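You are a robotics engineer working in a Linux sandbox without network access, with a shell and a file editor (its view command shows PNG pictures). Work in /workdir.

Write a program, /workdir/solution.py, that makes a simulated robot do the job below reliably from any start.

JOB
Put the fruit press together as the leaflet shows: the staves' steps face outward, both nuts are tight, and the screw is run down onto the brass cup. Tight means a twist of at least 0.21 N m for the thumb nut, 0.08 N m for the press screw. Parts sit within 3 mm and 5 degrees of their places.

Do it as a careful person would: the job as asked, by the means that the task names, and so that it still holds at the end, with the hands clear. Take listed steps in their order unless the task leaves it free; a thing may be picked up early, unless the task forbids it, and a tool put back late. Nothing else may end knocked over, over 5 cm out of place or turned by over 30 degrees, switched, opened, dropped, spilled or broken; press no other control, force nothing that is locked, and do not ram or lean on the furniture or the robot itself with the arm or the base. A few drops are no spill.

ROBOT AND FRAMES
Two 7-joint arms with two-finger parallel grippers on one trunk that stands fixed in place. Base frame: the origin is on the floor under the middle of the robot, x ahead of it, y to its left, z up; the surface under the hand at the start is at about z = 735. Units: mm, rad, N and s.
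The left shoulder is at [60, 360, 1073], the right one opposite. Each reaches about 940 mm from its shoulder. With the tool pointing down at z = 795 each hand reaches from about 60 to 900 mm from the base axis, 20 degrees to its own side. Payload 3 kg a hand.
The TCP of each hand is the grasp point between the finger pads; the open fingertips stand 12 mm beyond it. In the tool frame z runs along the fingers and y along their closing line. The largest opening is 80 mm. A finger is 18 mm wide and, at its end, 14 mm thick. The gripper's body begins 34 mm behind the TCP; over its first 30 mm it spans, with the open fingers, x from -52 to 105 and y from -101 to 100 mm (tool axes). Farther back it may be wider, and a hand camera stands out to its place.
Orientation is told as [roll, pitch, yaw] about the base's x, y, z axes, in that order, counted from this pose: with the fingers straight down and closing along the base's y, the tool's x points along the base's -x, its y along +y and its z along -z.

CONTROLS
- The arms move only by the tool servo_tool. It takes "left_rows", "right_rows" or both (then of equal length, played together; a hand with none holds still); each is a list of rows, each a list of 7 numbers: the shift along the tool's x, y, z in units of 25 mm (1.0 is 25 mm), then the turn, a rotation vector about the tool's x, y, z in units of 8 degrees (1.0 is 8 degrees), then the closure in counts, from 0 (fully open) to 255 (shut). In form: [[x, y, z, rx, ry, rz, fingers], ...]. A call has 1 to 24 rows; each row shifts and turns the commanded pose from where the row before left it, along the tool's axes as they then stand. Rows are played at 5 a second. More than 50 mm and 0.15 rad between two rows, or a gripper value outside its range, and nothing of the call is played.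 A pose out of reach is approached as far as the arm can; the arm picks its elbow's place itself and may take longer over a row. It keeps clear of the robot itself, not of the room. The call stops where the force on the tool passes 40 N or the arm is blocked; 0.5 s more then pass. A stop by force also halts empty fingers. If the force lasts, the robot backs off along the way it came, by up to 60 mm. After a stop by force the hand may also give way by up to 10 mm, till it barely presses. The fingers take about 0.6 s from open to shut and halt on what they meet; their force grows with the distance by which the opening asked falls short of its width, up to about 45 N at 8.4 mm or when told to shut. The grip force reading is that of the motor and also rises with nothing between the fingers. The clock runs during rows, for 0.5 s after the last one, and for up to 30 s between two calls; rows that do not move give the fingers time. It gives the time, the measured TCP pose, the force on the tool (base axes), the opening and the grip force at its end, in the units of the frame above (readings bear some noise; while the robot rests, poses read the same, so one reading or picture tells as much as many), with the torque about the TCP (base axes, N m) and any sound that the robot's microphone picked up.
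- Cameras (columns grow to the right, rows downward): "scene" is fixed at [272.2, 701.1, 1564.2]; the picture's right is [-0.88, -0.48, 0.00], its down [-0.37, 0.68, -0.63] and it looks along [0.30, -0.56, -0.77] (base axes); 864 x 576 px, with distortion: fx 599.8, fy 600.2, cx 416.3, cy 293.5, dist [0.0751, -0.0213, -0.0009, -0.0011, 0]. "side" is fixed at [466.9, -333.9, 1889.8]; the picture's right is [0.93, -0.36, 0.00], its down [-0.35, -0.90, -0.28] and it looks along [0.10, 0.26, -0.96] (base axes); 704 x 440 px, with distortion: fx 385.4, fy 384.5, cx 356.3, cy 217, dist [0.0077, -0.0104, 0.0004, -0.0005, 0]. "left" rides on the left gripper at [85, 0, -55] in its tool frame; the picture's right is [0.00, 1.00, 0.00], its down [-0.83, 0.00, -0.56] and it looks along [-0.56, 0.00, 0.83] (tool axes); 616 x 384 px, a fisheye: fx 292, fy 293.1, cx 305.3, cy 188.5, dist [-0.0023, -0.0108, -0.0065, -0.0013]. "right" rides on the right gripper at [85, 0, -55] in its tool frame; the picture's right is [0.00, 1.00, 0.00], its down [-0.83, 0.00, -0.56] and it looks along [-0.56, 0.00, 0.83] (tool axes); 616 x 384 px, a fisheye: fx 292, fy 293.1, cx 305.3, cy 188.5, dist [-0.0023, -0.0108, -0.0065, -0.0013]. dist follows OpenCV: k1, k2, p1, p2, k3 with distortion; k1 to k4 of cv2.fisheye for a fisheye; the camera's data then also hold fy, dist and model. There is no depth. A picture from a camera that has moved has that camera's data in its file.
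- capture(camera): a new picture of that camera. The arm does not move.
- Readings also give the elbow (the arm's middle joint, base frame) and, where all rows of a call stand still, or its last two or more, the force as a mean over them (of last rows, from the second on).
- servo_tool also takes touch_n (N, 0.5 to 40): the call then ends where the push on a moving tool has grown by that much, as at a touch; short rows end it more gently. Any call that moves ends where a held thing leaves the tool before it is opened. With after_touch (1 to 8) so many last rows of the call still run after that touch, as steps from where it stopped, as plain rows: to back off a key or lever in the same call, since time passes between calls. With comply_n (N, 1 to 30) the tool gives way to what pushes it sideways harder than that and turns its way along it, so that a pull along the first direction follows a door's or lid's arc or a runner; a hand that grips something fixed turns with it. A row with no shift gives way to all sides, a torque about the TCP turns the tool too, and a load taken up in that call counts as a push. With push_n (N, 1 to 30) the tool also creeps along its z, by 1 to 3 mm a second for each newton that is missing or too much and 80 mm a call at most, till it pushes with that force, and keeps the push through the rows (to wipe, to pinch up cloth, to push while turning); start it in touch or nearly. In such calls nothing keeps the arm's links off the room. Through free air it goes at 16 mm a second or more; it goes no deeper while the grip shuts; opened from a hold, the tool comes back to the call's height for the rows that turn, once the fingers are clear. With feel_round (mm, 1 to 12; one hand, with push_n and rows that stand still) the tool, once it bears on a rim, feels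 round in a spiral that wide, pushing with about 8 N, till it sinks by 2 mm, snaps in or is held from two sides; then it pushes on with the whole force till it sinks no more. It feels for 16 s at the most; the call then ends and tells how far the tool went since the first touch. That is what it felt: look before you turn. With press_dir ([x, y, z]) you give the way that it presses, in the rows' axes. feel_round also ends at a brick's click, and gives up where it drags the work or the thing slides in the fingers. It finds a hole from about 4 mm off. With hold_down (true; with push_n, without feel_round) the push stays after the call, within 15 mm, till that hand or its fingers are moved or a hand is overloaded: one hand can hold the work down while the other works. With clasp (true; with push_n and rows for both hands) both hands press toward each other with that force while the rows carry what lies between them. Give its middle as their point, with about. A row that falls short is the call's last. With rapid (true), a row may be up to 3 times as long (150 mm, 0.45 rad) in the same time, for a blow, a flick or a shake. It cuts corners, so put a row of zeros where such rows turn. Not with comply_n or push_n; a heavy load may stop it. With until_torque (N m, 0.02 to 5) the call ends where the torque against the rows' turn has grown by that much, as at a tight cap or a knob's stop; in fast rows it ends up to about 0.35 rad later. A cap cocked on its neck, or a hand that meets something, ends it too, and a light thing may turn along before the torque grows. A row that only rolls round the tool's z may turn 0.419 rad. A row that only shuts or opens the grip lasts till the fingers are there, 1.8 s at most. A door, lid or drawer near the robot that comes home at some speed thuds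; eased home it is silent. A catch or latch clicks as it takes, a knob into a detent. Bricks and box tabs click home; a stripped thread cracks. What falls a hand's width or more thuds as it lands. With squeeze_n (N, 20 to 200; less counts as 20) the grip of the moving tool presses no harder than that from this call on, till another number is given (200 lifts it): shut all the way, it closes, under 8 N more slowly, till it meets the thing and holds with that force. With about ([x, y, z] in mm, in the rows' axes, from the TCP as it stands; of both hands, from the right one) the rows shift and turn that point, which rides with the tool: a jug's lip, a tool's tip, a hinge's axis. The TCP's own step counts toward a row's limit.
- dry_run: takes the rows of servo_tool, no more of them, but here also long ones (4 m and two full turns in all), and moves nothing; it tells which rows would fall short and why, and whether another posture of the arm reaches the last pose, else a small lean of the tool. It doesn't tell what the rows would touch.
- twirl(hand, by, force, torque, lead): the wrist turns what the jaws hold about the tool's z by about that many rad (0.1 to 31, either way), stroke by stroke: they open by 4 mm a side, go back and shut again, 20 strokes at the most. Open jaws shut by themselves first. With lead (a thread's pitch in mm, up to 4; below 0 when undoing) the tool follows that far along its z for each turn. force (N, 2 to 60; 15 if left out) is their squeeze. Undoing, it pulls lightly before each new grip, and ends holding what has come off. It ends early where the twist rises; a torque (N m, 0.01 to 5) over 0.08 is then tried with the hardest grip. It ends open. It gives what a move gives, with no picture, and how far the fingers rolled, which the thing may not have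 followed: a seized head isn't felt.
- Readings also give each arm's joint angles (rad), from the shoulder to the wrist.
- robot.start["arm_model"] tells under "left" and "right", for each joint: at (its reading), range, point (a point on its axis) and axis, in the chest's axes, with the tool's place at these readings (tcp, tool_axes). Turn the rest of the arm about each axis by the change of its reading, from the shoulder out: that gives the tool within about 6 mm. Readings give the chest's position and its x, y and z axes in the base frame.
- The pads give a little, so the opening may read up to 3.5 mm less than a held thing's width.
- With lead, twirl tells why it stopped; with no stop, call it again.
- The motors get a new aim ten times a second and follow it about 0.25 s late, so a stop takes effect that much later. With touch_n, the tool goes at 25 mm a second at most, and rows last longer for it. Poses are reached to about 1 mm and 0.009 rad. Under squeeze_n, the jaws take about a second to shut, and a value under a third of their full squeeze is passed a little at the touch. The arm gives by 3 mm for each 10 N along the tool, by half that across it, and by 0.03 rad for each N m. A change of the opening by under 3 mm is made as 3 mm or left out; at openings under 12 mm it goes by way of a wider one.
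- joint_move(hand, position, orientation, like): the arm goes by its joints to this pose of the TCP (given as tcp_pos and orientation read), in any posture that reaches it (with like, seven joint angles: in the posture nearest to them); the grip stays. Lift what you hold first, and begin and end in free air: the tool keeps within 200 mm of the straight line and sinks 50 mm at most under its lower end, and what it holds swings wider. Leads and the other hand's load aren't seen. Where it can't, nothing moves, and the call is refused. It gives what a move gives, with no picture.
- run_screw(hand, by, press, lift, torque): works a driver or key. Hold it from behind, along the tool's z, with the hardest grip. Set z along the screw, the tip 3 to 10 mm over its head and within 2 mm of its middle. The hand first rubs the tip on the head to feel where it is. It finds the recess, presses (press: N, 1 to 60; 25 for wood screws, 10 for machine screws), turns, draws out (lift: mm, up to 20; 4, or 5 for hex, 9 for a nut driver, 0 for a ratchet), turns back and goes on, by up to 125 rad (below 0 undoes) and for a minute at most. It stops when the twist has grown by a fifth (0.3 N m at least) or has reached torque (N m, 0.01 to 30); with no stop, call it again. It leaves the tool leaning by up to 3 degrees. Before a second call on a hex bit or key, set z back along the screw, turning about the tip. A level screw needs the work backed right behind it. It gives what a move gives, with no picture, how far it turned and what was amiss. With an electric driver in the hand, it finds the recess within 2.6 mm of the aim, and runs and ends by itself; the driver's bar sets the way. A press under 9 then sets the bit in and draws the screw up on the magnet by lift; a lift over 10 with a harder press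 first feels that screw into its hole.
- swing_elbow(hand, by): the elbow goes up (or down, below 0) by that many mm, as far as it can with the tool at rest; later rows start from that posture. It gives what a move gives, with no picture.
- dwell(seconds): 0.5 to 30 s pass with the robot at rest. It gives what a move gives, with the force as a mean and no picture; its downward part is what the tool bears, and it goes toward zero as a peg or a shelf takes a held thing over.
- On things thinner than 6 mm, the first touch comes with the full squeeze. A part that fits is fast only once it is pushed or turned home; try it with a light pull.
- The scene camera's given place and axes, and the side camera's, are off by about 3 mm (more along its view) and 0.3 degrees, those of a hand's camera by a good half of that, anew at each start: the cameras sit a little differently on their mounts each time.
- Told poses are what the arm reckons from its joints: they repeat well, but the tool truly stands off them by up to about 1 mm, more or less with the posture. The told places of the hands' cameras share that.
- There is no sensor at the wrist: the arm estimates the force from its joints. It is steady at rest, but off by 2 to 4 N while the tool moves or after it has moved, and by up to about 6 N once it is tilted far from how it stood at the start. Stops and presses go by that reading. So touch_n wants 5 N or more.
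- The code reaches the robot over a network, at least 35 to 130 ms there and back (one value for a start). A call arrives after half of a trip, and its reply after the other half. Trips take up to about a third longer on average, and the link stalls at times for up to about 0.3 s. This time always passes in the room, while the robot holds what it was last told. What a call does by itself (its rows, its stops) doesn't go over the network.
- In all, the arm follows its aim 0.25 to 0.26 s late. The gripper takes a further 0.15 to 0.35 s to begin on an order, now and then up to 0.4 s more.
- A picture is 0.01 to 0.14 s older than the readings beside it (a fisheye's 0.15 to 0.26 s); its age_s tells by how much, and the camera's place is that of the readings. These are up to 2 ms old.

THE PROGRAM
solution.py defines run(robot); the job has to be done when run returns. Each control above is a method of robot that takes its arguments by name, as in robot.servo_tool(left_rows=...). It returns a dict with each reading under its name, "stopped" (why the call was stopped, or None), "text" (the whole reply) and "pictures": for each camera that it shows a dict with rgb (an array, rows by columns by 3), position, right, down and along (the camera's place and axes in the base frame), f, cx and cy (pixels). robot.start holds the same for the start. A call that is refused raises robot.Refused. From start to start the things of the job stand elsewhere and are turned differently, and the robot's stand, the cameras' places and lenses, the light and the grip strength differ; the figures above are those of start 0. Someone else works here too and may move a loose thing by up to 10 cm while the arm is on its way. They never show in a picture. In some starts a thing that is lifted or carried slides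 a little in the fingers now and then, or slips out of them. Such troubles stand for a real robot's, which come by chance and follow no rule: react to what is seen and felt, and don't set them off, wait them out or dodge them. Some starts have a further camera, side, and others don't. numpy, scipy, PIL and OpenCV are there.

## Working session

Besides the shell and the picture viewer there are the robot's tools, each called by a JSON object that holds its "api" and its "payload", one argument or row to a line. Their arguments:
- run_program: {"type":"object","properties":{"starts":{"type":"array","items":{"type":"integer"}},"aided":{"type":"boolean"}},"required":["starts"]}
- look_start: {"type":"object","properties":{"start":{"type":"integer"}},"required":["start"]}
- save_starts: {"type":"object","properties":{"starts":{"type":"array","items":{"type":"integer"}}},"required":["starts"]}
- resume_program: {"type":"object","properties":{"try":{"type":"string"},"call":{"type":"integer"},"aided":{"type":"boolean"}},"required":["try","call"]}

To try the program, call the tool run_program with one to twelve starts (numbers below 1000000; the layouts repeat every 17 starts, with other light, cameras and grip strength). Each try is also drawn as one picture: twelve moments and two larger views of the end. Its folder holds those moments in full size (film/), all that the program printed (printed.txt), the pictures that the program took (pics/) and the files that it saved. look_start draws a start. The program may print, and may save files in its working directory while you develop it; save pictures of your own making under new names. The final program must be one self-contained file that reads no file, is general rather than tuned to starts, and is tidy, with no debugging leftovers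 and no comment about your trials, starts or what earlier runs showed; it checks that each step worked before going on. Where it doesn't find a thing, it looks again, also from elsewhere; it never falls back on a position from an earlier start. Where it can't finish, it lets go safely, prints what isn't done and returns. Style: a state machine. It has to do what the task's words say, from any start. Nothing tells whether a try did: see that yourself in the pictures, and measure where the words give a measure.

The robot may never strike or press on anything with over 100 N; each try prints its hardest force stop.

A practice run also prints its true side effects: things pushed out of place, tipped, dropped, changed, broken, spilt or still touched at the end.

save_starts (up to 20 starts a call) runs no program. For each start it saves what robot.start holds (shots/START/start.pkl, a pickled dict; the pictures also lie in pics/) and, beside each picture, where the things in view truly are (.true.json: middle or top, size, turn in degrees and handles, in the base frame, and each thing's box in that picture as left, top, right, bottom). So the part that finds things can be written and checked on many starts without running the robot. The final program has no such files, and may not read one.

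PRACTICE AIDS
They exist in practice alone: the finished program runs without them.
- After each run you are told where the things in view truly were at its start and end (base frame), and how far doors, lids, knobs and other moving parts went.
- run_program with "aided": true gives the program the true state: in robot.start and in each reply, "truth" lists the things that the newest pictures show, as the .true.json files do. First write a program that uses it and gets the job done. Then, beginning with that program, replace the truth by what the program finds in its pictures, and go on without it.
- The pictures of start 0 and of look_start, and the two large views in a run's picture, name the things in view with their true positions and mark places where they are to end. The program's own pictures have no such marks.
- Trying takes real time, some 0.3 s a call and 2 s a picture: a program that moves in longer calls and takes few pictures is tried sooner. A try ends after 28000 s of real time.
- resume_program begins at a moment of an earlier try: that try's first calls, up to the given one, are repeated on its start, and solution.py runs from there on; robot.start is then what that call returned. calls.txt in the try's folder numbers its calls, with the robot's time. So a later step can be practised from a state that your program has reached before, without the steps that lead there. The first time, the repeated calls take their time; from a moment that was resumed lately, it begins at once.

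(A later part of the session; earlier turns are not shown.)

```bash
cd /workdir && sed -n 1,330p src/7_machine.py
```

```text
# ---------------------------------------------------------------- the state machine

class State(Enum):
    SURVEY = auto()         # look the table over
    CALIBRATE = auto()      # fit each hand's camera on the base
    CHOOSE = auto()         # plan the next move
    REACH = auto()          # go above the part and measure it
    GRASP = auto()
    CARRY = auto()
    ALIGN = auto()          # measure the part in the fingers and the place that takes it
    OFFER = auto()          # hold out a part that had fallen over to the other hand
    TAKE_OVER = auto()
    INSERT = auto()
    TIGHTEN = auto()        # a nut
    DRIVE = auto()          # the screw
    RELEASE = auto()        # let go and check
    RECOVER = auto()        # after a step that did not work
    SEARCH = auto()         # for a thing that is not where it was
    INSPECT = auto()        # the finished press
    SET_DOWN = auto()       # what is still held when the job can't be finished
    GIVE_UP = auto()
    DONE = auto()


LAST_RESORTS = {State.INSPECT: State.DONE, State.SET_DOWN: State.GIVE_UP, State.GIVE_UP: State.DONE}
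INVENTORY = {"base": 1, "leaflet": 1, "rack": 1, "screw": 1, "beam": 1, "wide hoop": 1,
             "narrow hoop": 1, "plate": 1, "cup": 1, "nut": 2}
HOLDERS = {"stave": "rack", "screw": "block"}
LOOKOUTS = [(660, 140, 1110, 10), (440, 140, 1130, 15),     # x, sideways, z and tilt
            (440, -140, 1130, 15), (660, -140, 1110, 10)]
SEEN = 0.25             # the least match that counts as seeing a thing
SURE = 0.45             # a match that needs no wider search
ANY_WAY = (4, 4, 4, 3, 3, 3)    # the spread for a thing that does not stand on a level
STANDOFF = 160.0        # from where a hand goes straight in to take a part from the other one
NUT_PITCH = 1.25
SCREW_PITCH = 4.0
TIGHT = 0.3             # N m, aimed at for the nuts and the screw
NUT_TWIST = 0.25        # N m, the least that will do where the fingers slide on a nut's ribs


class Assembly:
    def __init__(self, robot):
        self.robot = robot
        readings = dict(robot.start)
        self.arms = [Arm(robot, side, readings) for side in ("left", "right")]
        self.things = []        # all that stands on the table
        self.fitted = []        # the parts that are in their places
        self.started = None     # a nut or the screw that sits on its thread
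        self.overview = []
        self.plan = None
        self.onward = None      # the other hand's plan, while the two hands meet
        self.lost = None
        self.scans = 0
        self.searches = 0       # for the thing that is lost
        self.setbacks = 0       # since the last part was fitted
        self.failures = Counter()

    def run(self, state=State.SURVEY):
        while state is not State.DONE:
            try:
                state = getattr(self, state.name.lower())()
            except (Setback, self.robot.Refused) as trouble:
                print(f"{state.name}: {trouble}")
                self.setbacks += 1
                retry = State.RECOVER if self.plan else State.SURVEY
                state = LAST_RESORTS.get(state, retry if self.setbacks < 12 else State.SET_DOWN)

    # What is known

    def named(self, name):
        return [thing for thing in self.things if thing.name == name]

    def room(self):
        return Room(self.things)

    def open_steps(self):
        """The leaflet's steps that are still to do, each with its free seats."""
        steps = []
        for step in STEPS:
            taken = [part.pose for part in self.fitted if part.name == step.name]
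            seats = [seat for seat in step.seats if not any(
                apart(self.named(step.host)[0].pose @ seat, pose) < 15 for pose in taken)]
            if seats:
                steps.append(replace(step, seats=seats))
        return steps

    def penalty(self, arm, grip):
        busy = self.plan.arm if self.plan else self.arms[0]
        return 3 * self.failures[arm, grip.kind or grip] + 1.5 * (arm is not busy)

    def blame(self, plan):
        self.failures[plan.arm, plan.grip.kind or plan.grip] += 1

    def locate(self, thing, views, spread, sigma=None, guesses=None):
        """Measure a thing from each guess at its pose, and keep the best if it is seen there.

        Returns the match.
        """
        before = thing.pose
        others = [other for other in self.things if other is not thing]
        rated = []
        for thing.pose in guesses or [before]:
            rated.append((measure(thing, views, spread, others, sigma), thing.pose))
        match, pose = max(rated, key=lambda entry: entry[0])
        thing.pose = pose if match >= SEEN else before
        for part in self.fitted if thing.name == "base" else []:
            part.pose = thing.pose @ inv(before) @ part.pose
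        return match

    def locate_standing(self, thing, views, reach):
        """Measure a thing that stands within that reach of where it is thought to be."""
        if thing.strayed:
            match = identify(thing, views, self.things)
            thing.level_off()
            return match
        turns = {"stave": (0, 180), "nut": (0, 10, -10)}.get(thing.name, [0])
        reach = min(reach, 3) if thing.name == "stave" else reach
        return self.locate(thing, views, (reach, reach, 0, 0, 0, 6 if thing.shape.period else 0),
                           guesses=[thing.pose @ frame(yaw=turn) for turn in turns])

    def find(self, chart, name, count):
        shape = FULL_RACK if name == "rack" else SHAPES[name]
        turns = np.arange(-60, 61, 2) if name == "leaflet" else None
        for thing in chart.find(name, self.things, count, shape, turns):
            thing.shape = SHAPES[name]
            self.things.append(thing)
            if name == "rack":
                self.things += [Thing("stave", SHAPES["stave"], thing.pose @ slot) for slot in SLOTS]
            if name == "screw":
                self.things.append(Thing("block", SHAPES["block"], thing.pose))

    def make_way(self, arm=None):
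        for other in self.arms:
            if other is not arm:
                other.park(self.room())

    def lose(self, thing):
        self.lost, self.searches = thing, 0
        return Setback(f"the {thing.name} is not where it was")

    # Getting ready

    def scan(self):
        """Views of the whole table; each further round is taken from other places."""
        stage = self.scans % 3
        self.scans += 1
        back, aside = 35 * stage, 15 * stage * (-1) ** stage
        views = []
        for x, y, z, tilt in LOOKOUTS:
            move_together(self.arms, [hand_frame(x - back, y + 290 * arm.sign, z, aside, tilt)
                                      for arm in self.arms])
            views += [arm.look() for arm in self.arms]
        return views

    def survey(self):
        self.overview += self.scan()
        for arm in self.arms:
            calibrate(arm.mount, [view for view in self.overview if view.mount is arm.mount])
        chart = Chart(self.overview)
        for name, count in INVENTORY.items():
            if len(self.named(name)) < count:
                self.find(chart, name, count - len(self.named(name)))
        missing = [name for name, count in INVENTORY.items() if len(self.named(name)) < count]
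        if not missing:
            return State.CALIBRATE
        print("Not seen:", ", ".join(missing))
        return State.SURVEY if self.scans < 3 else State.GIVE_UP

    def calibrate(self):
        base, = self.named("base")
        for arm in reversed(self.arms):
            self.make_way(arm)
            views = [view for view in self.overview if view.mount is arm.mount]
            toward = frame(*base.pose[:2, 3], TABLE, arm.easy_yaw(base.pose) + 45 * arm.sign)
            for turn, opening in ((-75 * arm.sign, 50), (75 * arm.sign, 28)):
                arm.opening = opening
                lookout = toward @ frame(-90, yaw=turn) @ hand_frame(-60, 0, 253)
                arm.travel(arm.above(lookout, self.room()), self.room())
                views.append(arm.look())
            calibrate(arm.mount, views, base)
        for thing in self.things[1:]:
            self.locate_standing(thing, self.overview, 8 if thing.name == "block" else 3)
        return State.CHOOSE

    # Fitting a part

    def choose(self):
        steps = self.open_steps()
        if not steps:
            return State.INSPECT
        step = steps[0]
        host, = self.named(step.host)
        parts = [part for part in self.named(step.name) if part not in self.fitted]
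        if self.started:
            parts = [self.started]
            seat = min(step.seats, key=lambda seat: apart(host.pose @ seat, self.started.pose))
            step = replace(step, seats=[seat], grips=[grip for grip in step.grips if grip.upright])
        fallen = [part for part in parts if lean(part.pose) > 25]
        standing = [part for part in parts if part not in fallen]
        in_the_way = any(apart(part.pose, host.pose) < 100 for part in fallen)
        plan = self.plan_rescue(fallen, 10 if standing and not in_the_way else math.inf)
        if standing and not plan:
            plan = make_plan(step, standing, host, self.things, self.arms, self.penalty)
        if not plan:
            print(f"No hand can bring the {step.name} to its place")
            return State.GIVE_UP
        self.plan = plan
        return State.REACH

    def reach(self):
        plan, arm, part = self.plan, self.plan.arm, self.plan.part
        self.make_way(arm)
        arm.opening = plan.step.opening
        pick = part.pose @ plan.grip.approach
        arm.travel(arm.above(shifted(pick, 45 * UP), self.room()), self.room())
        if self.locate_standing(part, [arm.look()], 6) < SEEN:
            raise self.lose(part)
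        if differ(pick, part.pose @ plan.grip.approach, 5, 20):
            raise Setback(f"the {part.name} stands otherwise than planned")
        if self.setbacks < 4 and not arm.can_carry(pick, plan.target @ plan.grip.approach):
            arm.park(self.room())
            raise Setback(f"the {arm.side} arm would fall short with the {part.name}")
        return State.GRASP

    def grasp(self):
        plan, arm, part = self.plan, self.plan.arm, self.plan.part
        pick = part.pose @ plan.grip.approach
        left = arm.lower(pick, touch=8)
        views = [arm.look()]
        match = (self.locate(part, views, ANY_WAY) if part.strayed
                 else self.locate_standing(part, views, 3))
        if match < SEEN:
            raise self.lose(part)
        if left > 4 or differ(pick, part.pose @ plan.grip.approach, 4, 20):
            raise Setback(f"the fingers did not get round the {part.name}")
        arm.grip(0)
        if abs(arm.opening - plan.step.width) > 4:
            raise Setback(f"the fingers did not close on the {part.name}")
        self.things.remove(part)
        plan.take_up()
        if plan.passing:
            self.draw_out()
            plan.seat = part.pose = self.held_pose()
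        return self.screwing() if part is self.started else State.CARRY

    def seated_pose(self):
        """The tool's pose once the part that it holds is in its seat."""
        return self.plan.target @ self.plan.grip.pose @ inv(self.plan.arm.load.pose)

    def held_pose(self):
        return self.plan.arm.pose @ self.plan.arm.load.pose @ inv(self.plan.grip.pose)

    def carry(self):
        arm = self.plan.arm
        arm.move(shifted(arm.pose, 24 * UP), step=8)
        arm.check_load()
        over = shifted(self.seated_pose(), (self.plan.step.depth + 8) * UP)
        arm.travel(arm.above(over, self.room()), self.room())
        return State.ALIGN

    def align(self):
        """Two views, so that the part in the fingers is seen against two backgrounds."""
        plan, arm, load = self.plan, self.plan.arm, self.plan.arm.load
        views, before = [arm.look()], load.pose
        arm.move(arm.pose @ frame(8, 8))
        arm.check_load()
        views.append(arm.look())
        spread, sigma = (3, 0.5, 3, 1, 3, 1), (1.5, 0.3, 1, 0.6, 1.5, 0.6)
        match = self.locate(load, views, spread, sigma)
        if match < SURE:
            near = load.pose
            slides = itertools.product((0, -6, 6), (0, -6, 6), (0, -6, 6, -12, 12))
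            slid = self.locate(load, views, spread, sigma,
                               [before @ frame(x, 0, z, pitch=turn) for x, z, turn in slides])
            match, load.pose = (slid, load.pose) if slid > match + 0.1 else (match, near)
        if plan.host is TABLETOP:
            return State.OFFER if plan.passing else State.INSERT
        if match < SEEN:
            raise Setback(f"the {load.name} is not seen in the fingers")
        if self.locate(plan.host, views, (2, 2, 1, 0, 0, 1), (0.8, 0.8, 0.5, 0, 0, 0.5)) < SEEN:
            raise self.lose(plan.host)
        if norm(untwist(inv(before) @ load.pose)) > 5:
            fingers = finger_points(plan.step.width + 4)
            if arm.cost(self.seated_pose(), fingers, self.room()) == math.inf:
                self.plan = plan.reversed()
            raise Setback(f"the {load.name} has slid in the fingers")
        return State.INSERT

    def insert(self):
        plan, arm, step = self.plan, self.plan.arm, self.plan.step
        goal, depth = shifted(self.seated_pose(), step.thread * UP), step.depth - step.thread
        if arm.lower(shifted(goal, (depth + 4) * UP), touch=10) < 3:
            if 2 < arm.lower(goal, touch=6, beyond=4) < depth + 4:
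                arm.press([arm.pose] * 2, 8, feel_round=3)
                arm.check_load()
        if arm.pose[2, 3] - goal[2, 3] > 2 and (plan.host is not TABLETOP or plan.tries < 2):
            raise Setback(f"the {step.name} did not go in")
        if step.thread:
            self.started = plan.part
        return self.screwing() if step.thread and plan.grip.upright else State.RELEASE

    def let_go(self):
        plan, arm = self.plan, self.plan.arm
        if arm.load:
            plan.part.pose, arm.load = self.held_pose(), None
            self.things.append(plan.part)
        arm.grip(plan.step.opening)
        top = arm.above(shifted(arm.pose, 45 * UP), self.room())
        start = shifted(arm.pose, 16 * UP)
        arm.play(straight(arm.pose, start, 8) + straight(start, top) + [top] * 2)

    def release(self):
        plan, part = self.plan, self.plan.part
        self.let_go()
        if plan.host is TABLETOP:
            part.pose = plan.seat
            return State.CHOOSE
        target = shifted(plan.target, plan.step.thread * UP if self.started else 0)
        pose = frame(*part.pose[:2, 3], target[2, 3], heading(part.pose))
        turns = {"nut": (0, 10, -10), "screw": range(-40, 41, 8)}.get(part.name, [0])
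        if self.locate(part, [plan.arm.look()], (3, 3, 3, 2, 2, 5), (1, 1, 1, 1, 1, 2),
                       [pose @ frame(yaw=turn) for turn in turns]) < SEEN:
            raise self.lose(part)
        off = untwist(inv(target) @ part.pose)
        keyed = part.shape.period and not plan.step.thread
        if apart(target, part.pose) > 3 or abs(off[2]) > 3 or keyed and abs(off[5]) > 4:
            self.started = part if plan.step.thread else None
            raise Setback(f"the {part.name} does not sit in its place")
        if not self.started:
            self.fitted.append(part)
```

```bash
cd /workdir && sed -n 331,620p src/7_machine.py
```

```text
            self.setbacks = 0
        return State.CHOOSE

    # A part that has fallen over

    def plan_onward(self, plan):
        """How the other hand would take the plan's part and fit it, or None.

        The pose of that plan's part is told in the tool frame of the hand that gives it.
        """
        taker, = (arm for arm in self.arms if arm is not plan.arm)
        step = self.open_steps()[0]
        part = replace(plan.part, pose=frame(*taker.rest[:3, 3], taker.easy_yaw(taker.rest)))
        hand = Thing("hand", hand_shape(plan.step.width), part.pose @ plan.grip.pose)
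        things = [thing for thing in self.things if thing is not plan.part] + [hand]
        onward = make_plan(step, [part], *self.named(step.host), things, [taker], self.penalty)
        part.pose = inv(hand.pose) @ part.pose
        return onward

    def plan_rescue(self, parts, limit):
        """The easiest way, under that cost, to pick up one of the parts for the other hand.

        Failing that, one that at least puts it down in a better place.
        """
        best = None
        for part in parts:
            for pairs in rescues(part, self.arms, self.things, self.penalty):
                for cost, plan in pairs[:30]:
                    cost += 30 if cost < limit and not self.plan_onward(plan) else 0
                    if cost < limit:
                        limit, best = cost, plan
        return best

    def draw_out(self):
        """Pull the part out from under the base's tray, if it lies partly there."""
        arm, (base,) = self.plan.arm, self.named("base")
        points = apply(inv(base.pose) @ arm.pose, surface(arm.load.solids(), 8))
        under = 122 - norm(points[points[:, 2] < 30, :2], axis=1).min(initial=122)
        if under > 0:
            outward = (arm.pose - base.pose)[:3, 3] * (1, 1, 0)
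            arm.move(shifted(arm.pose, 2 * UP + 1.2 * under * outward / norm(outward)), 5, touch_n=8)

    def offer(self):
        giver, onward = self.plan.arm, self.plan_onward(self.plan)
        if not onward:
            self.plan = self.plan.reversed()
            raise Setback(f"the other hand can't take the {giver.load.name}")
        self.make_way()
        self.onward, taker, part = onward, onward.arm, onward.part
        in_hand = giver.load.pose @ part.pose
        giver.swing(meeting(giver, in_hand @ onward.grip.pose))
        part.pose = giver.pose @ in_hand
        taker.grip(onward.step.opening)
        taker.swing(part.pose @ onward.grip.pose @ frame(z=-STANDOFF))
        if taker.move(part.pose @ onward.grip.pose @ frame(z=-45), 20):
            raise Setback(f"the {taker.side} arm was stopped on its way")
        return State.TAKE_OVER

    def take_over(self):
        plan, onward = self.plan, self.onward
        giver, taker, part = plan.arm, onward.arm, onward.part
        giver.check_load()
        expected = part.pose
        fingers = Thing("fingers", finger_shape(giver.opening), giver.pose)
        if identify(part, [taker.look()], [fingers]) < SEEN:
            raise Setback(f"the {part.name} is not seen in the other hand")
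        if differ(expected @ onward.grip.pose, part.pose @ onward.grip.pose, 10, 20):
            pick = plan.seat @ plan.grip.pose
            plan.grip = replace(plan.grip, pose=inv(part.pose) @ giver.pose)
            plan.seat = plan.part.pose = pick @ inv(plan.grip.pose)
            plan.take_up()
            raise Setback(f"the {part.name} is held otherwise than thought")
        if taker.move(part.pose @ onward.grip.pose, 5, touch_n=8):
            raise Setback(f"the fingers did not get round the {part.name}")
        taker.grip(0)
        if abs(taker.opening - onward.step.width) > 4:
            taker.grip(onward.step.opening)
            raise Setback(f"the fingers did not close on the {part.name}")
        self.plan, giver.load = onward, None
        onward.take_up()
        part.pose = frame(*plan.part.pose[:2, 3], TABLE, heading(onward.target))
        giver.grip(plan.step.opening)
        self.withdraw()
        return State.CARRY

    def withdraw(self):
        """End a meeting of the hands; the empty one leaves first."""
        for arm in sorted(self.arms, key=lambda arm: bool(arm.load)) if self.onward else []:
            if not arm.load:
                arm.move(arm.pose @ frame(z=-STANDOFF), 16)
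            arm.swing(arm.rest)
        self.onward = None

    # Threads

    def screwing(self):
        return State.TIGHTEN if self.plan.part.name == "nut" else State.DRIVE

    def wring(self, free, enough):
        """Turn on in small steps till the twist, less that of the free wrist, is enough.

        Returns the twist that two readings bear out, or a single one that is twice as much.
        """
        twists = [0.0, 0.0]
        while len(twists) < 26 and self.plan.arm.wound > -150 and twists[-2] < enough:
            twist_now = self.plan.arm.feel_twist(1.6) - free
            twists = sorted(twists + [twist_now] * (2 if twist_now > 0.6 else 1))
        return twists[-2]

    def tight(self, twist_reached):
        print(f"The {self.plan.part.name} is tight: {twist_reached:.2f} N m")
        self.started = None
        return State.RELEASE

    def tighten(self):
        arm = self.plan.arm
        for _ in range(6):
            if not arm.call("twirl", hand=arm.side, by=31, lead=NUT_PITCH, torque=TIGHT):
                continue
            arm.opening = self.plan.step.opening
            if arm.wound < -90:
                arm.play(arm.rolls(-90, 20))
            free = np.mean([arm.feel_twist(1.6) for _ in range(5)][1:])
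            arm.grip(0)
            reached = self.wring(free, 1.5 * TIGHT)
            if reached > NUT_TWIST:
                return self.tight(reached)
        raise Setback("the nut does not come tight")

    def drive(self):
        """Half a turn at a time; the fingers go back over the top of the bar."""
        plan, arm = self.plan, self.plan.arm
        hold = hand_frame(*arm.pose[:3, 3], heading(arm.pose @ FINGERS_DOWN))
        bottom = self.seated_pose()[2, 3]
        free = [arm.feel_twist(5)]
        for _ in range(18):
            while arm.wound > -80:
                near = hold[2, 3] - bottom < 4.5
                stopped = arm.press(arm.rolls(min(arm.wound + 90, 96 if near else 200),
                                              4 if near else 15), 4, until_torque=0.25)
                reached = self.wring(np.median(free), TIGHT) if stopped else 0
                if reached >= TIGHT:
                    return self.tight(reached)
            free.append(arm.reading("ft_torque")[2])
            turned = (heading(hold @ inv(arm.pose)) + 20) % 360 - 20
            hold = shifted(hold @ frame(yaw=turned - 180), -SCREW_PITCH * turned / 360 * UP)
            arm.grip(plan.step.width + 10)
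            arm.play([shifted(arm.pose, 24 * UP)] * 2)
            arm.play(arm.rolls(-180, 20))
            arm.lower(hold, touch=8)
            arm.grip(0)
            if abs(arm.opening - plan.step.width) > 4:
                break
        raise Setback("the screw does not come down onto the cup")

    # When something has gone wrong

    def recover(self):
        plan, arm = self.plan, self.plan.arm
        plan.tries += 1
        if arm.load and arm.opening < 3 and not self.started:
            plan.part.pose, arm.load = self.held_pose(), None
            self.lose(plan.part)
        if self.onward:
            self.blame(self.onward)
            self.withdraw()
        if arm.load and not self.started:
            if self.lost:
                return State.SEARCH
            if plan.tries > 3 and not plan.putting_back:
                self.blame(plan)
                self.plan = plan.reversed()
            return State.CARRY
        self.blame(plan)
        self.let_go()
        return State.SEARCH if self.lost else State.CHOOSE

    def look_round(self, arm, centre):
        """A view from where the hand is, and three of the table about that pose."""
        views = [arm.look()]
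        if not arm.load:
            arm.opening = 80
        if arm.splayed:
            arm.park(self.room())
        toward = frame(*centre[:2, 3], TABLE, arm.easy_yaw(centre) + 45 * arm.sign)
        for turn in (0, 60, -60):
            lookout = toward @ frame(-60, yaw=turn) @ hand_frame(-40, 0, 280, 0, 10)
            arm.travel(arm.above(lookout, self.room()), self.room())
            views.append(arm.look())
        return views

    def homes(self, name):
        """The free places that would hold a thing of that name upright."""
        poses = [host.pose @ seat for step in self.open_steps()[:1] if step.name == name
                 for host in self.named(step.host) for seat in step.seats]
        if name == "stave":
            poses += [self.named("rack")[0].pose @ slot for slot in SLOTS]
            poses += [pose @ frame(yaw=180) for pose in poses]
        if name == "screw":
            poses += [self.named("block")[0].pose @ frame(yaw=yaw) for yaw in range(0, 180, 12)]
        return [pose for pose in poses if all(apart(pose, t.pose) > 9 for t in self.named(name))]

    def spot(self, thing, views, region):
        """Find the thing in one of its homes or in the region; returns whether it was found."""
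        before = thing.pose
        guesses = [] if thing.strayed else [before]
        guesses += [pose for pose in self.homes(thing.name) if apart(pose, before) < 120]
        spread = (3, 3, 0, 0, 0, 6 if thing.shape.period else 0)
        if guesses and self.locate(thing, views, spread, guesses=guesses) > 0.35:
            thing.strayed = False
            return True
        riders = self.fitted if thing.name == "base" else [
            t for t in self.things if HOLDERS.get(t.name) == thing.name
            and t not in self.fitted and not t.strayed]
        others = [t for t in self.things if t is not thing and t not in riders]
        upright = [found.pose for found in Chart(views, *region).find(thing.name, others)]
        if any(step.name == thing.name for step in STEPS) and thing not in self.fitted:
            thing.strayed = True
            if Hunt(thing, views, region, others).run(upright) > (0.42 if region else 0.3):
                thing.level_off()
                return True
        elif upright:
            turn = wrap(heading(upright[0]) - heading(before), thing.shape.period or 360)
            thing.pose = frame(*upright[0][:3, 3], heading(before) + turn)
            for rider in riders:
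                rider.pose = thing.pose @ inv(before) @ rider.pose
            return True
        thing.pose = before
        return False

    def search(self):
        """Round the place where the thing was, and then over the whole table."""
        thing, arm = self.lost, self.plan.arm
        if thing in self.things:
            self.things.remove(thing)
        self.searches += 1
        if self.searches == 1:
            views = self.look_round(arm, thing.pose)
            region = [(middle - 220, middle + 220) for middle in thing.pose[:2, 3]]
        else:
            self.make_way()
            views, region = self.scan(), []
        for holder in self.named(HOLDERS.get(thing.name)):
            if apart(holder.pose, thing.pose) < 120 and self.locate_standing(holder, views, 3) < SURE:
                self.spot(holder, views, region)
        if not self.spot(thing, views, region):
            print(f"The {thing.name} is not seen")
            return State.SEARCH if self.searches < 3 else State.SET_DOWN
        self.lost = None
        self.things.append(thing)
        print(f"Found the {thing.name} again")
        return State.CARRY if arm.load else State.CHOOSE

    # The end

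    def inspect(self):
        """Look the parts over once more, but for the staves, which the hoops now hold and hide."""
        base, = self.named("base")
        arm = self.plan.arm
        views = self.look_round(arm, base.pose)
        self.make_way()
        self.locate_standing(base, views, 3)
        amiss = []
        for part in self.fitted[len(POCKETS):]:
            before = part.pose
            match = self.locate(part, views, (3, 3, 3, 0, 0, 0))
            if match >= SEEN and norm((part.pose - before)[:3, 3]) > 3:
                amiss.append(part.name)
        print("Out of place: " + ", ".join(amiss) if amiss else "The press is put together")
        return State.DONE

    def set_down(self):
        self.withdraw()
        if self.plan and self.plan.arm.load and not self.started:
            self.plan = self.plan.reversed()
            self.carry()
            self.plan.arm.lower(self.seated_pose(), touch=6)
        return State.GIVE_UP

    def give_up(self):
        fitted = Counter(part.name for part in self.fitted)
        print("Not done:", ", ".join(step.name for step in STEPS if fitted[step.name] < len(step.seats)))
        if self.plan:
            self.let_go()
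        self.make_way()
        return State.DONE


def run(robot):
    Assembly(robot).run()
```

```bash
cd /workdir && cat dev/t_drop.py dev/dbg.py dev/only_staves.py dev/only_top.py dev/lg.sh dev/resume.py; cat dev/ev.py; ls runs | tail -12
```

```text
_rng = [None]; _armed = [0]; _count = Counter(); _dropped = set()
_DROPS = {'stave': (1, 3, 5, 7, 9), 'screw': (0, 1), 'nut': (0, 2), 'cup': (0,)}
_travel = Arm.travel
def travel(self, goal, room):
    if self.load and _armed[0]:
        far, _armed[0] = _armed[0], 0
        poses = self.route(goal, room); P = np.array([p[:3, 3] for p in [self.pose] + poses])
        n = min(int(np.searchsorted(np.cumsum(norm(np.diff(P, axis=0), axis=1)), far)), len(poses) - 3)
        rows = self.rows(poses[:n + 2]); rows += [[0] * 7] * 3
        for r in rows[n:]: r[6] = 40
        L('  FORCED DROP', self.load.name, round(far))
        self.call('servo_tool', **{self.side + '_rows': rows[:24]})
        self.grip(0); self.check_load()
    return _travel(self, goal, room)
Arm.travel = travel
_carry = Assembly.carry
def carry(self):
    p = self.plan
    if _rng[0] is None: _rng[0] = np.random.default_rng(int(abs(self.robot.start['left_tcp_pos'][0]) * 10 + abs(self.robot.start['left_tcp_pos'][1]) * 1000) + _SEED)
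    if p.host is not TABLETOP and p.tries == 0 and not (p.part.strayed and p.arm.pose[2, 3] > 1100):
        if _count[p.part.name] in _DROPS.get(p.part.name, ()): _armed[0] = _rng[0].uniform(40, 220)
        _count[p.part.name] += 1
    return _carry(self)
Assembly.carry = carry
_identify = identify
def identify(thing, views, others):
    b = thing.pose; R = []
    for thing.pose in lookalikes(thing):
        m = measure(thing, views, (4, 4, 4, 3, 3, 3), others); R.append((round(m, 2), sum(len(s.points) for s in sight([(v, thing) for v in views], others, 1))))
    thing.pose = b; m = _identify(thing, views, others)
    L('    @%d identify %s m%.2f' % (views[-1].n, thing.name, m), _f(untwist(inv(b) @ thing.pose)), 'lean %.0f' % lean(thing.pose), R)
    _events.append(dict(n=[v.n for v in views], side=views[0].side, w=views[0].w, pose=views[0].pose, mount=views[0].mount.pose, name=thing.name, held=False, before=b, after=thing.pose, m=m, grip=None, load=None, things=[(t.name, t.pose) for t in others if t is not thing and t.name in SHAPES]))
    return m
_hunt = Hunt.run
def hunt(self, hints):
    r = _hunt(self, hints); t = self.thing; views = self.views
    L('    @%d HUNT %s r%.2f' % (views[0].n, t.name, r), _f(apply(t.pose, t.shape.middle)), 'lean %.0f' % lean(t.pose), _f(t.pose[2, :3], 2))
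    _events.append(dict(n=[v.n for v in views], side=views[0].side, w=views[0].w, pose=views[0].pose, mount=views[0].mount.pose, name=t.name, held=False, before=t.pose, after=t.pose, m=r, grip=None, load=None, things=[(o.name, o.pose) for o in self.others], hunt=True))
    return r
Hunt.run = hunt
_SEED = 0


# ---- debug tail
import pickle, io, time as _time, traceback, base64, zlib
np.set_printoptions(precision=2, suppress=True, linewidth=250)
_log = open('log.txt', 'w', buffering=1); _looks = []; _events = []; _checks = []
def L(*a): print(*a, file=_log)
_n = [0]; _RESUME = None
def _f(v, d=1): return '[' + ' '.join('%.*f' % (d, x) for x in v) + ']'
_call = Arm.call
def call(self, control, **a):
    r = _call(self, control, **a); rd = self.readings; _n[0] += 1
    rows = a.get(self.side + '_rows'); o = ' '.join('%s=%s' % (k, v) for k, v in a.items() if not k.endswith('_rows') and k not in ('hand', 'press_dir'))
    extra = [l.replace('the force on the tool changed by as much as was asked', 'TOUCH').split('; the commanded')[0][:200] for l in rd['text'].split('\n') if not l.startswith(('left_', 'right_', 'time', 'chest', 'stops so', 'left joints allow', 'right joints allow'))]
    s = stance(self.pose, self.easy_yaw(self.pose) + self.wound)
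    L('  #%d t%.0f %s %s %s' % (_n[0], rd['time'], self.side[0], len(rows) if rows else control, o), _f(s), 'F' + _f(self.reading('wrist_force')), 'Tz', self.reading('ft_torque')[2], 'w', self.opening, 'q3 %.0f' % math.degrees(self.reading('joint angles')[2]) if abs(self.reading('joint angles')[2]) > .7 else '', '|'.join(extra))
    return r
Arm.call = call
_cc = Arm.can_carry
def can_carry(self, a, b):
    real = self.robot
    class R:
        def dry_run(_, **k):
            r = real.dry_run(**k); _n[0] += 1
            if _n[0] < 30 or any('short' in x for x in r): L('  #%d dry' % _n[0], len(list(k.values())[0]), [x[:300] for x in r['text'].split('\n') if not x.startswith(('left_', 'right_', 'time', 'chest'))])
            return r
    self.robot = R()
    try: return _cc(self, a, b)
    finally: self.robot = real
Arm.can_carry = can_carry
_look = Arm.look
def look(self):
    v = _look(self); _n[0] += 1; v.n = _n[0]; v.side = self.side; v.w = self.opening
    _looks.append(dict(n=v.n, side=v.side, w=v.w, pose=v.pose)); return v
Arm.look = look
_locate = Assembly.locate
def locate(self, thing, views, spread, *a, **k):
    b = thing.pose; m = _locate(self, thing, views, spread, *a, **k)
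    if len(views) < 5:
        L('    @%d %s%s m%.2f' % (views[-1].n, thing.name, '(held)' * thing.held, m), _f(untwist(inv(b) @ thing.pose)), '->', _f(untwist(thing.pose)) if thing.held else _f(np.r_[thing.pose[:3, 3], heading(thing.pose)]))
        ld = [a.load for a in self.arms if a.load]
        _events.append(dict(n=[v.n for v in views], side=views[0].side, w=views[0].w, pose=views[0].pose, mount=views[0].mount.pose, name=thing.name, held=thing.held, before=b, after=thing.pose, m=m,
            grip=self.plan.grip.pose if self.plan else None, load=(ld[0].name, ld[0].pose) if ld else None, things=[(t.name, t.pose) for t in self.things if t is not thing]))
    return m
Assembly.locate = locate
def _shared(robot):
    d = {'robot': robot, **{'shape' + k: v for k, v in SHAPES.items()}, **{k: v for k, v in globals().items() if isinstance(v, type) and v.__module__ == Arm.__module__}}
    for s in STEPS:
        d['step' + s.name] = s
        d.update({'grip%s%d' % (s.name, i): g for i, g in enumerate(s.grips)})
    return d
def _dump(A):
    ids = {id(v): k for k, v in _shared(A.robot).items()}
    class P(pickle.Pickler):
        def persistent_id(self, o):
            if isinstance(o, View): return 'view'
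            return ids.get(id(o))
    rd = A.arms[0].readings; keep = {k: rd.pop(k) for k in ('pictures', 'truth') if k in rd}
    f = io.BytesIO(); P(f).dump(A.__dict__); rd.update(keep); return zlib.compress(f.getvalue())
def _wrap(name):
    f = getattr(Assembly, name)
    def g(self):
        L(name.upper(), 'after #%d cpu %.0f' % (_n[0], _time.process_time()))
        _checks.append((_n[0], name.upper(), _dump(self)))
        try: r = f(self)
        except Setback as e: L('  !!!', e); raise
        if name == 'choose' and r is State.REACH:
            p = self.plan; L('=====', p.part.name, p.arm.side, 'grip', _f(stance(p.grip.pose, 0)), p.grip.kind, 'seat', _f(untwist(p.seat), 0))
        if name == 'calibrate':
            for a in self.arms: L('  mount', _f(untwist(inv(CAMERA) @ a.mount.pose), 2))
            for t in self.things: L('  ', t.name, _f(np.r_[t.pose[:3, 3], heading(t.pose)]))
        return r
    setattr(Assembly, name, g)
for _s in State:
    if _s is not State.DONE: _wrap(_s.name.lower())
def run(robot):
    state = State.SURVEY
    if _RESUME:
        _n[0], name, blob = _RESUME; state = State[name]; sh = _shared(robot)
        class U(pickle.Unpickler):
            def persistent_load(self, k): return sh.get(k)
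        robot.start.setdefault('arm_model', {s: dict(point=[[0, 0, 0]]) for s in ('left', 'right')})
        A = Assembly(robot); A.__dict__.update(U(io.BytesIO(zlib.decompress(base64.b64decode(blob)))).load())
        A.overview = []
        for a in A.arms: a.__dict__.update({k: v for k, v in Arm(robot, a.side, {}).__dict__.items() if k not in a.__dict__})
    else: A = Assembly(robot)
    try: A.run(state)
    except Exception: traceback.print_exc(); L(traceback.format_exc())
    pickle.dump(dict(events=_events, looks=_looks, checks=_checks, things=[(t.name, t.pose) for t in A.things], mounts={a.side: a.mount.pose for a in A.arms}), open('events.pkl', 'wb'))
    print('time', A.arms[0].readings['time'], 'cpu', round(_time.process_time()))
_open = Assembly.open_steps
Assembly.open_steps = lambda self: [s for s in _open(self) if s.name == 'stave']
_open = Assembly.open_steps
Assembly.open_steps = lambda self: [s for s in _open(self) if s.name in ('plate', 'cup', 'beam', 'nut', 'screw')]
#!/bin/bash
# lg.sh RUN FROM TO : condensed log
awk -v a=$2 -v b=$3 '{ if (match($0,/#[0-9]+/)) n=substr($0,RSTART+1,RLENGTH-1)+0; if (n>=a && n<=b) print }' /workdir/runs/$1/log.txt | grep -E "${4:-@|!!!|=====|FORCED}" | sed -E 's/\(([0-9.]+), ([0-9]+)\)/\1:\2/g; s/0\.([0-9]+:)/.\1/g' | cut -c1-${5:-190}
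import sys,pickle,base64,subprocess
run,n=sys.argv[1],int(sys.argv[2])
C=[c for c in pickle.load(open(f'/workdir/runs/{run}/events.pkl','rb'))['checks'] if c[0]<=n and (len(sys.argv)<4 or c[1]==sys.argv[3])][-1]
subprocess.run('./build.sh 1 dev/dbg.py',shell=True,cwd='/workdir')
open('/workdir/solution.py','a').write(f"\n_RESUME=({C[0]},{C[1]!r},{base64.b64encode(C[2])!r})\n")
if len(sys.argv)>4: open('/workdir/solution.py','a').write(open(sys.argv[4]).read())
print('resume',run,'call',C[0],C[1],len(C[2]))
from dv import *
import sys, os
class Run:
    def __init__(s,name):
        s.dir=glob.glob(f'/workdir/runs/{name}*')[0] if '_' in name else None
        if os.path.isdir(f'/workdir/runs/{name}'): s.dir=f'/workdir/runs/{name}'
        s.D=pickle.load(open(s.dir+'/events.pkl','rb')); s.events=s.D['events']
        pics=[f for f in sorted(glob.glob(s.dir+'/pics/*.png'),key=lambda f:int(f.split('/')[-1].split('_')[0])) if '/000_' not in f]
        looks=s.D.get('looks')
        if looks is None:
            caps=[int(l.split()[0]) for l in open(s.dir+'/calls.txt') if 'capture' in l]; s.pic=dict(zip(caps,pics)); s.looks={}
        else:
            s.looks={l['n']:l for l in looks}; s.pic=dict(zip([l['n'] for l in looks],pics[-len(looks):]))
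    def view(s,n,e=None):
        e=s.looks.get(n) or e; f=s.pic[n]
        d=json.load(open(f.replace('.png','.json'))); d['rgb']=cv2.imread(f)[:,:,::-1].copy()
        return View(d,e['pose'],Mount(s.D['mounts'][e['side']].copy()),e['w'])
    def case(s,e,which='after'):
        v=s.view(e['n'][0],e)
        mk=lambda name,pose,held:Thing(name,SHAPES[name].moved(inv(e['grip'])) if held else SHAPES[name],pose,held)
        t=mk(e['name'],e[which],e['held']); others=[mk(n,p,False) for n,p in e['things']]
        if e['load'] and not e['held']: others.append(mk(*e['load'],True))
        return v,t,others
    def at(s,n,name=None): return [e for e in s.events if e['n'][0]==n and name in(None,e['name'])]
if __name__=='__main__':
    R=Run(sys.argv[1]); ims=[]
    for a in sys.argv[2:]:
        n,*o=a.split(':'); o=o+['']*3
        if o[0]=='raw':
            im=cv2.imread(R.pic[int(n)]); ims.append(cv2.resize(im[:,116:500],(500,500))); continue
        e=R.at(int(n))[int(o[0] or 0)]; v,t,others=R.case(e,'before' if o[1]=='b' else 'after')
        ims.append(show(v,[t],others,size=500,gain=1.6)); cv2.putText(ims[-1],f"{n} {t.name} {e['m']:.2f}",(5,18),0,.6,(255,255,255),2)
    c=min(3,len(ims)); ims+=[ims[0]*0]*(-len(ims)%c)
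    cv2.imwrite('/workdir/out/a.png',np.vstack([np.hstack(ims[i:i+c]) for i in range(0,len(ims),c)]))
def checkpoint(blob):
    import io,zlib
    d={'shape'+k:v for k,v in SHAPES.items()}; d.update({k:v for k,v in vars(sol).items() if isinstance(v,type)})
    for s in STEPS:
        d['step'+s.name]=s; d.update({'grip%s%d'%(s.name,i):g for i,g in enumerate(s.grips)})
    class U(pickle.Unpickler):
        def persistent_load(self,k): return d.get(k)
    A=Assembly.__new__(Assembly); A.__dict__.update(U(io.BytesIO(zlib.decompress(blob))).load()); return A
022_start53
023_start0
025_start0
025_start1
025_start2
025_start3
025_start4
025_start7
026_start0
026_start1
026_start2
026_start7
```

```bash
cd /workdir && dev/lg.sh 026_start0 0 9999 "!!!|FORCED|HUNT|=====|^OFFER|^TAKE" 130 | head -70; echo; dev/lg.sh 026_start2 0 9999 "!!!|FORCED|HUNT|=====|^OFFER|^TAKE" 130 | head -70
```

```text
===== stave left grip [-3.0 0.0 95.5 90.0 0.0 0.0] () seat [33 -45 45 0 0 -54]
===== stave left grip [-3.0 0.0 95.5 90.0 0.0 0.0] () seat [-0 -56 45 -0 -0 -90]
  FORCED DROP stave 132
  !!! the stave has slipped out of the fingers
    @50 HUNT stave r0.73 [587.3 175.2 757.9] lean 68 [0.93 0.06 0.37]
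===== stave left grip [4.9 -0.0 25.8 -180.0 -0.0 -80.4] ('stave', 2, 0) seat [580 221 740 60 -47 83]
OFFER after #67 cpu 86
TAKE_OVER after #72 cpu 86
===== stave right grip [-3.0 0.0 95.5 -90.0 0.0 0.0] () seat [33 45 45 0 0 54]
===== stave right grip [-3.0 0.0 95.5 -90.0 0.0 0.0] () seat [-0 -56 45 -0 -0 -90]
  FORCED DROP stave 177
  !!! the stave has slipped out of the fingers
    @117 HUNT stave r0.32 [621.1 94.6 806.6] lean 9 [-0.09 -0.12 0.99]
    @126 HUNT stave r0.23 [521.7 90.3 788.2] lean 119 [0.77 -0.42 -0.48]
    @140 HUNT stave r0.41 [508.7 62.6 809.3] lean 7 [-0.12 0.04 0.99]
===== stave right grip [-3.0 1.0 96.9 -90.0 -0.0 -10.0] () seat [-0 -56 45 -0 -0 -90]
===== stave right grip [-3.0 -1.0 96.9 -90.0 0.0 10.0] () seat [0 56 45 0 0 90]
  FORCED DROP stave 219
  !!! the stave has slipped out of the fingers
    @179 HUNT stave r0.65 [482.2 -42.6 747.7] lean 90 [-0.00 -1.00 0.01]
===== stave right grip [-3.0 0.0 95.5 90.0 0.0 0.0] () seat [0 56 45 0 0 90]
  !!! the stave stands otherwise than planned
===== stave right grip [0.0 -0.1 20.0 90.0 -0.0 -178.8] ('stave', 3, 0) seat [514 68 856 128 121 -8]
  !!! the stave stands otherwise than planned
===== stave left grip [-0.0 0.4 20.0 90.0 0.0 175.2] ('stave', 3, 0) seat [510 69 851 118 -125 2]
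  !!! the stave stands otherwise than planned
===== stave left grip [-3.0 0.0 95.5 -90.0 0.0 0.0] () seat [-33 -45 45 -0 -0 -126]
  !!! the fingers did not close on the stave
===== stave left grip [-3.0 -1.0 96.9 90.0 0.0 -10.0] () seat [0 56 45 0 0 90]
===== stave left grip [-3.0 4.5 96.9 90.0 -0.0 10.0] () seat [53 17 45 0 0 18]
  !!! the stave is not where it was
    @227 HUNT stave r0.35 [620.1 123.4 807.4] lean 9 [-0.15 0.03 0.99]
    @238 HUNT stave r0.38 [629.8 81.8 795.7] lean 140 [-0.64 0.05 -0.77]
===== stave left grip [-3.9 -0.0 36.9 -0.0 0.0 -128.1] ('stave', 0, -18) seat [629 114 834 105 101 -35]
  !!! the stave stands otherwise than planned
===== stave left grip [-3.0 -3.5 95.5 -90.0 0.0 0.0] () seat [-33 -45 45 -0 -0 -126]
  !!! the stave stands otherwise than planned
===== stave left grip [0.0 -0.7 5.0 -90.0 0.0 172.4] ('stave', 7, 0) seat [509 67 849 -129 -123 15]
  !!! the fingers did not close on the stave
===== stave left grip [-0.0 -0.8 20.1 -90.0 0.0 171.3] ('stave', 3, -18) seat [509 70 848 -129 -124 18]
  !!! the stave stands otherwise than planned
===== stave left grip [-3.0 -4.5 96.9 90.0 0.0 -10.0] () seat [53 -17 45 0 0 -18]
  FORCED DROP stave 167
  !!! the stave has slipped out of the fingers
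    @280 HUNT stave r0.65 [566.0 11.9 740.6] lean 91 [-1.00 0.02 -0.02]
===== stave left grip [-3.0 3.5 95.5 -90.0 0.0 0.0] () seat [-33 -45 45 -0 -0 -126]
  !!! the stave stands otherwise than planned
===== stave right grip [-0.0 -0.6 5.0 90.0 -0.0 -173.3] ('stave', 7, 0) seat [509 75 848 129 121 -19]
  !!! the fingers did not get round the stave
===== stave right grip [-1.2 -0.0 20.1 180.0 -0.0 166.6] ('stave', 2, 48) seat [510 78 845 127 119 -21]
  !!! the stave stands otherwise than planned
===== stave right grip [-0.0 -0.4 20.0 -90.0 -0.0 175.4] ('stave', 3, -18) seat [510 71 844 116 -117 7]
  !!! the stave is not where it was
    @311 HUNT stave r0.33 [618.6 123.8 792.4] lean 7 [0.12 -0.01 0.99]
    @321 HUNT stave r0.42 [618.2 122.8 792.9] lean 6 [0.11 0.01 0.99]
===== stave right grip [-3.0 -4.5 96.9 -90.0 0.0 10.0] () seat [53 -17 45 0 0 -18]
===== stave right grip [-3.0 -2.5 96.9 -90.0 -0.0 -10.0] () seat [-33 -45 45 -0 -0 -126]
  !!! the fingers did not get round the stave
===== stave right grip [-3.0 -3.5 95.5 -90.0 0.0 0.0] () seat [-33 -45 45 -0 -0 -126]
  FORCED DROP stave 202
  !!! the stave has slipped out of the fingers
    @366 HUNT stave r0.70 [708.2 -9.4 741.4] lean 90 [1.00 0.01 -0.01]
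===== stave right grip [0.0 -4.5 57.1 -90.0 0.0 64.6] ('stave', 5, -48) seat [530 -30 747 -61 -80 81]
OFFER after #384 cpu 668
TAKE_OVER after #390 cpu 668
  !!! the stave is held otherwise than thought
OFFER after #399 cpu 671
TAKE_OVER after #404 cpu 671
  !!! the stave is held otherwise than thought
OFFER after #413 cpu 675

===== stave left grip [-3.0 0.0 95.5 90.0 0.0 0.0] () seat [-33 45 45 0 0 126]
===== stave left grip [-3.0 -1.0 96.9 90.0 0.0 -10.0] () seat [-0 -56 45 -0 -0 -90]
  FORCED DROP stave 204
  !!! the stave has slipped out of the fingers
    @51 HUNT stave r0.76 [564.5 54.7 784.8] lean 0 [-0.00 0.00 1.00]
===== stave left grip [-3.0 0.0 95.5 90.0 0.0 0.0] () seat [0 56 45 0 0 90]
===== stave left grip [-3.0 4.5 96.9 90.0 -0.0 10.0] () seat [-53 -17 45 -0 -0 -162]
  FORCED DROP stave 135
  !!! the stave has slipped out of the fingers
    @85 HUNT stave r0.76 [514.6 8.1 740.9] lean 89 [-1.00 -0.04 0.01]
===== stave left grip [-3.0 -4.5 96.9 90.0 0.0 -10.0] () seat [-53 17 45 0 0 162]
  !!! the stave is not where it was
    @96 HUNT stave r0.73 [541.1 69.5 741.5] lean 88 [-1.00 0.01 0.03]
===== stave left grip [-3.0 -2.1 97.9 90.0 -0.0 -20.0] () seat [-53 17 45 0 0 162]
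===== stave left grip [-9.8 -0.0 57.2 0.0 0.0 -77.2] ('stave', 4, -34) seat [556 36 740 107 35 -110]
OFFER after #130 cpu 144
TAKE_OVER after #136 cpu 144
===== stave right grip [-3.0 0.0 95.5 -90.0 0.0 0.0] () seat [-33 -45 45 -0 -0 -126]
  FORCED DROP stave 55
  !!! the stave has slipped out of the fingers
    @165 HUNT stave r0.55 [586.5 17.1 748.2] lean 89 [0.02 1.00 0.01]
===== stave right grip [-3.0 1.0 96.9 -90.0 -0.0 -10.0] () seat [-33 -45 45 -0 -0 -126]
===== stave right grip [-3.0 1.0 96.9 -90.0 -0.0 -10.0] () seat [-0 -56 45 -0 -0 -90]
  FORCED DROP stave 199
  !!! the stave has slipped out of the fingers
    @199 HUNT stave r0.26 [644.2 139.5 782.4] lean 104 [-0.80 0.55 -0.24]
    @209 HUNT stave r0.42 [521.8 132.6 782.1] lean 108 [0.04 0.95 -0.30]
===== stave right grip [0.0 4.8 38.5 90.0 0.0 107.7] ('stave', 1, 0) seat [569 134 797 81 -82 -57]
  !!! the stave stands otherwise than planned
===== stave right grip [4.7 -0.0 38.2 0.0 0.0 111.1] ('stave', 0, 0) seat [571 129 794 1 -111 5]
  !!! the fingers did not close on the stave
===== stave right grip [4.7 -0.0 23.2 0.0 0.0 111.3] ('stave', 2, 0) seat [569 127 793 2 -111 1]
  !!! the fingers did not get round the stave
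===== stave left grip [4.5 0.0 37.9 0.0 0.0 115.3] ('stave', 0, 0) seat [567 130 802 6 -115 2]
  !!! the stave stands otherwise than planned
===== stave left grip [-4.8 -0.0 41.5 0.0 0.0 -73.1] ('stave', 0, -18) seat [481 123 756 -1 61 2]
  !!! the stave stands otherwise than planned
===== stave left grip [4.8 -0.0 56.2 -180.0 0.0 -75.8] ('stave', 4, 0) seat [484 124 757 94 8 151]
  !!! the fingers did not get round the stave
===== stave left grip [4.7 -0.0 41.8 -180.0 0.0 -68.9] ('stave', 0, 18) seat [483 123 758 99 -1 145]
  !!! the stave stands otherwise than planned
===== stave left grip [-4.7 -0.0 23.3 -180.0 0.0 110.4] ('stave', 2, 0) seat [579 122 791 -148 1 103]
  !!! the stave stands otherwise than planned
===== stave left grip [4.9 0.0 68.8 -180.0 -0.0 -80.9] ('stave', 8, 0) seat [483 125 751 102 -2 148]
  !!! the stave stands otherwise than planned
===== stave left grip [-4.7 0.0 8.3 -180.0 -0.0 110.3] ('stave', 6, 0) seat [574 122 784 -147 2 102]
  !!! the stave stands otherwise than planned
===== stave right grip [4.9 0.0 68.9 -180.0 0.0 -79.9] ('stave', 8, 0) seat [485 124 750 100 -1 148]
  !!! the stave stands otherwise than planned
```

```bash
cd /workdir && ls runs/026_start0 runs/026_start0/film | head -40; cat runs/026_start0/printed.txt | tail -30
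```

```text
runs/026_start0:
calls.txt
events.pkl
film
film.png
log.txt
pics
printed.txt
solution.py

runs/026_start0/film:
00_0s.png
01_61s.png
02_106s.png
03_155s.png
04_198s.png
05_246s.png
06_422s.png
07_552s.png
08_722s.png
09_967s.png
10_1354s.png
11_1518s.png
The stave is not seen
Found the stave again
REACH: the stave stands otherwise than planned
REACH: the stave stands otherwise than planned
GRASP: the fingers did not close on the stave
REACH: the stave stands otherwise than planned
CARRY: the stave has slipped out of the fingers
Found the stave again
REACH: the stave stands otherwise than planned
GRASP: the fingers did not get round the stave
REACH: the stave stands otherwise than planned
REACH: the stave is not where it was
The stave is not seen
Found the stave again
GRASP: the fingers did not get round the stave
CARRY: the stave has slipped out of the fingers
Found the stave again
TAKE_OVER: the stave is held otherwise than thought
TAKE_OVER: the stave is held otherwise than thought
TAKE_OVER: the stave is held otherwise than thought
OFFER: the other hand can't take the stave
INSERT: the stave did not go in
REACH: the stave is not where it was
Found the stave again
INSERT: the stave did not go in
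INSERT: the stave did not go in
INSERT: the stave did not go in
INSERT: the stave did not go in
Not done: stave, wide hoop, narrow hoop, plate, cup, beam, nut, screw
time 1517.8 cpu 764
```

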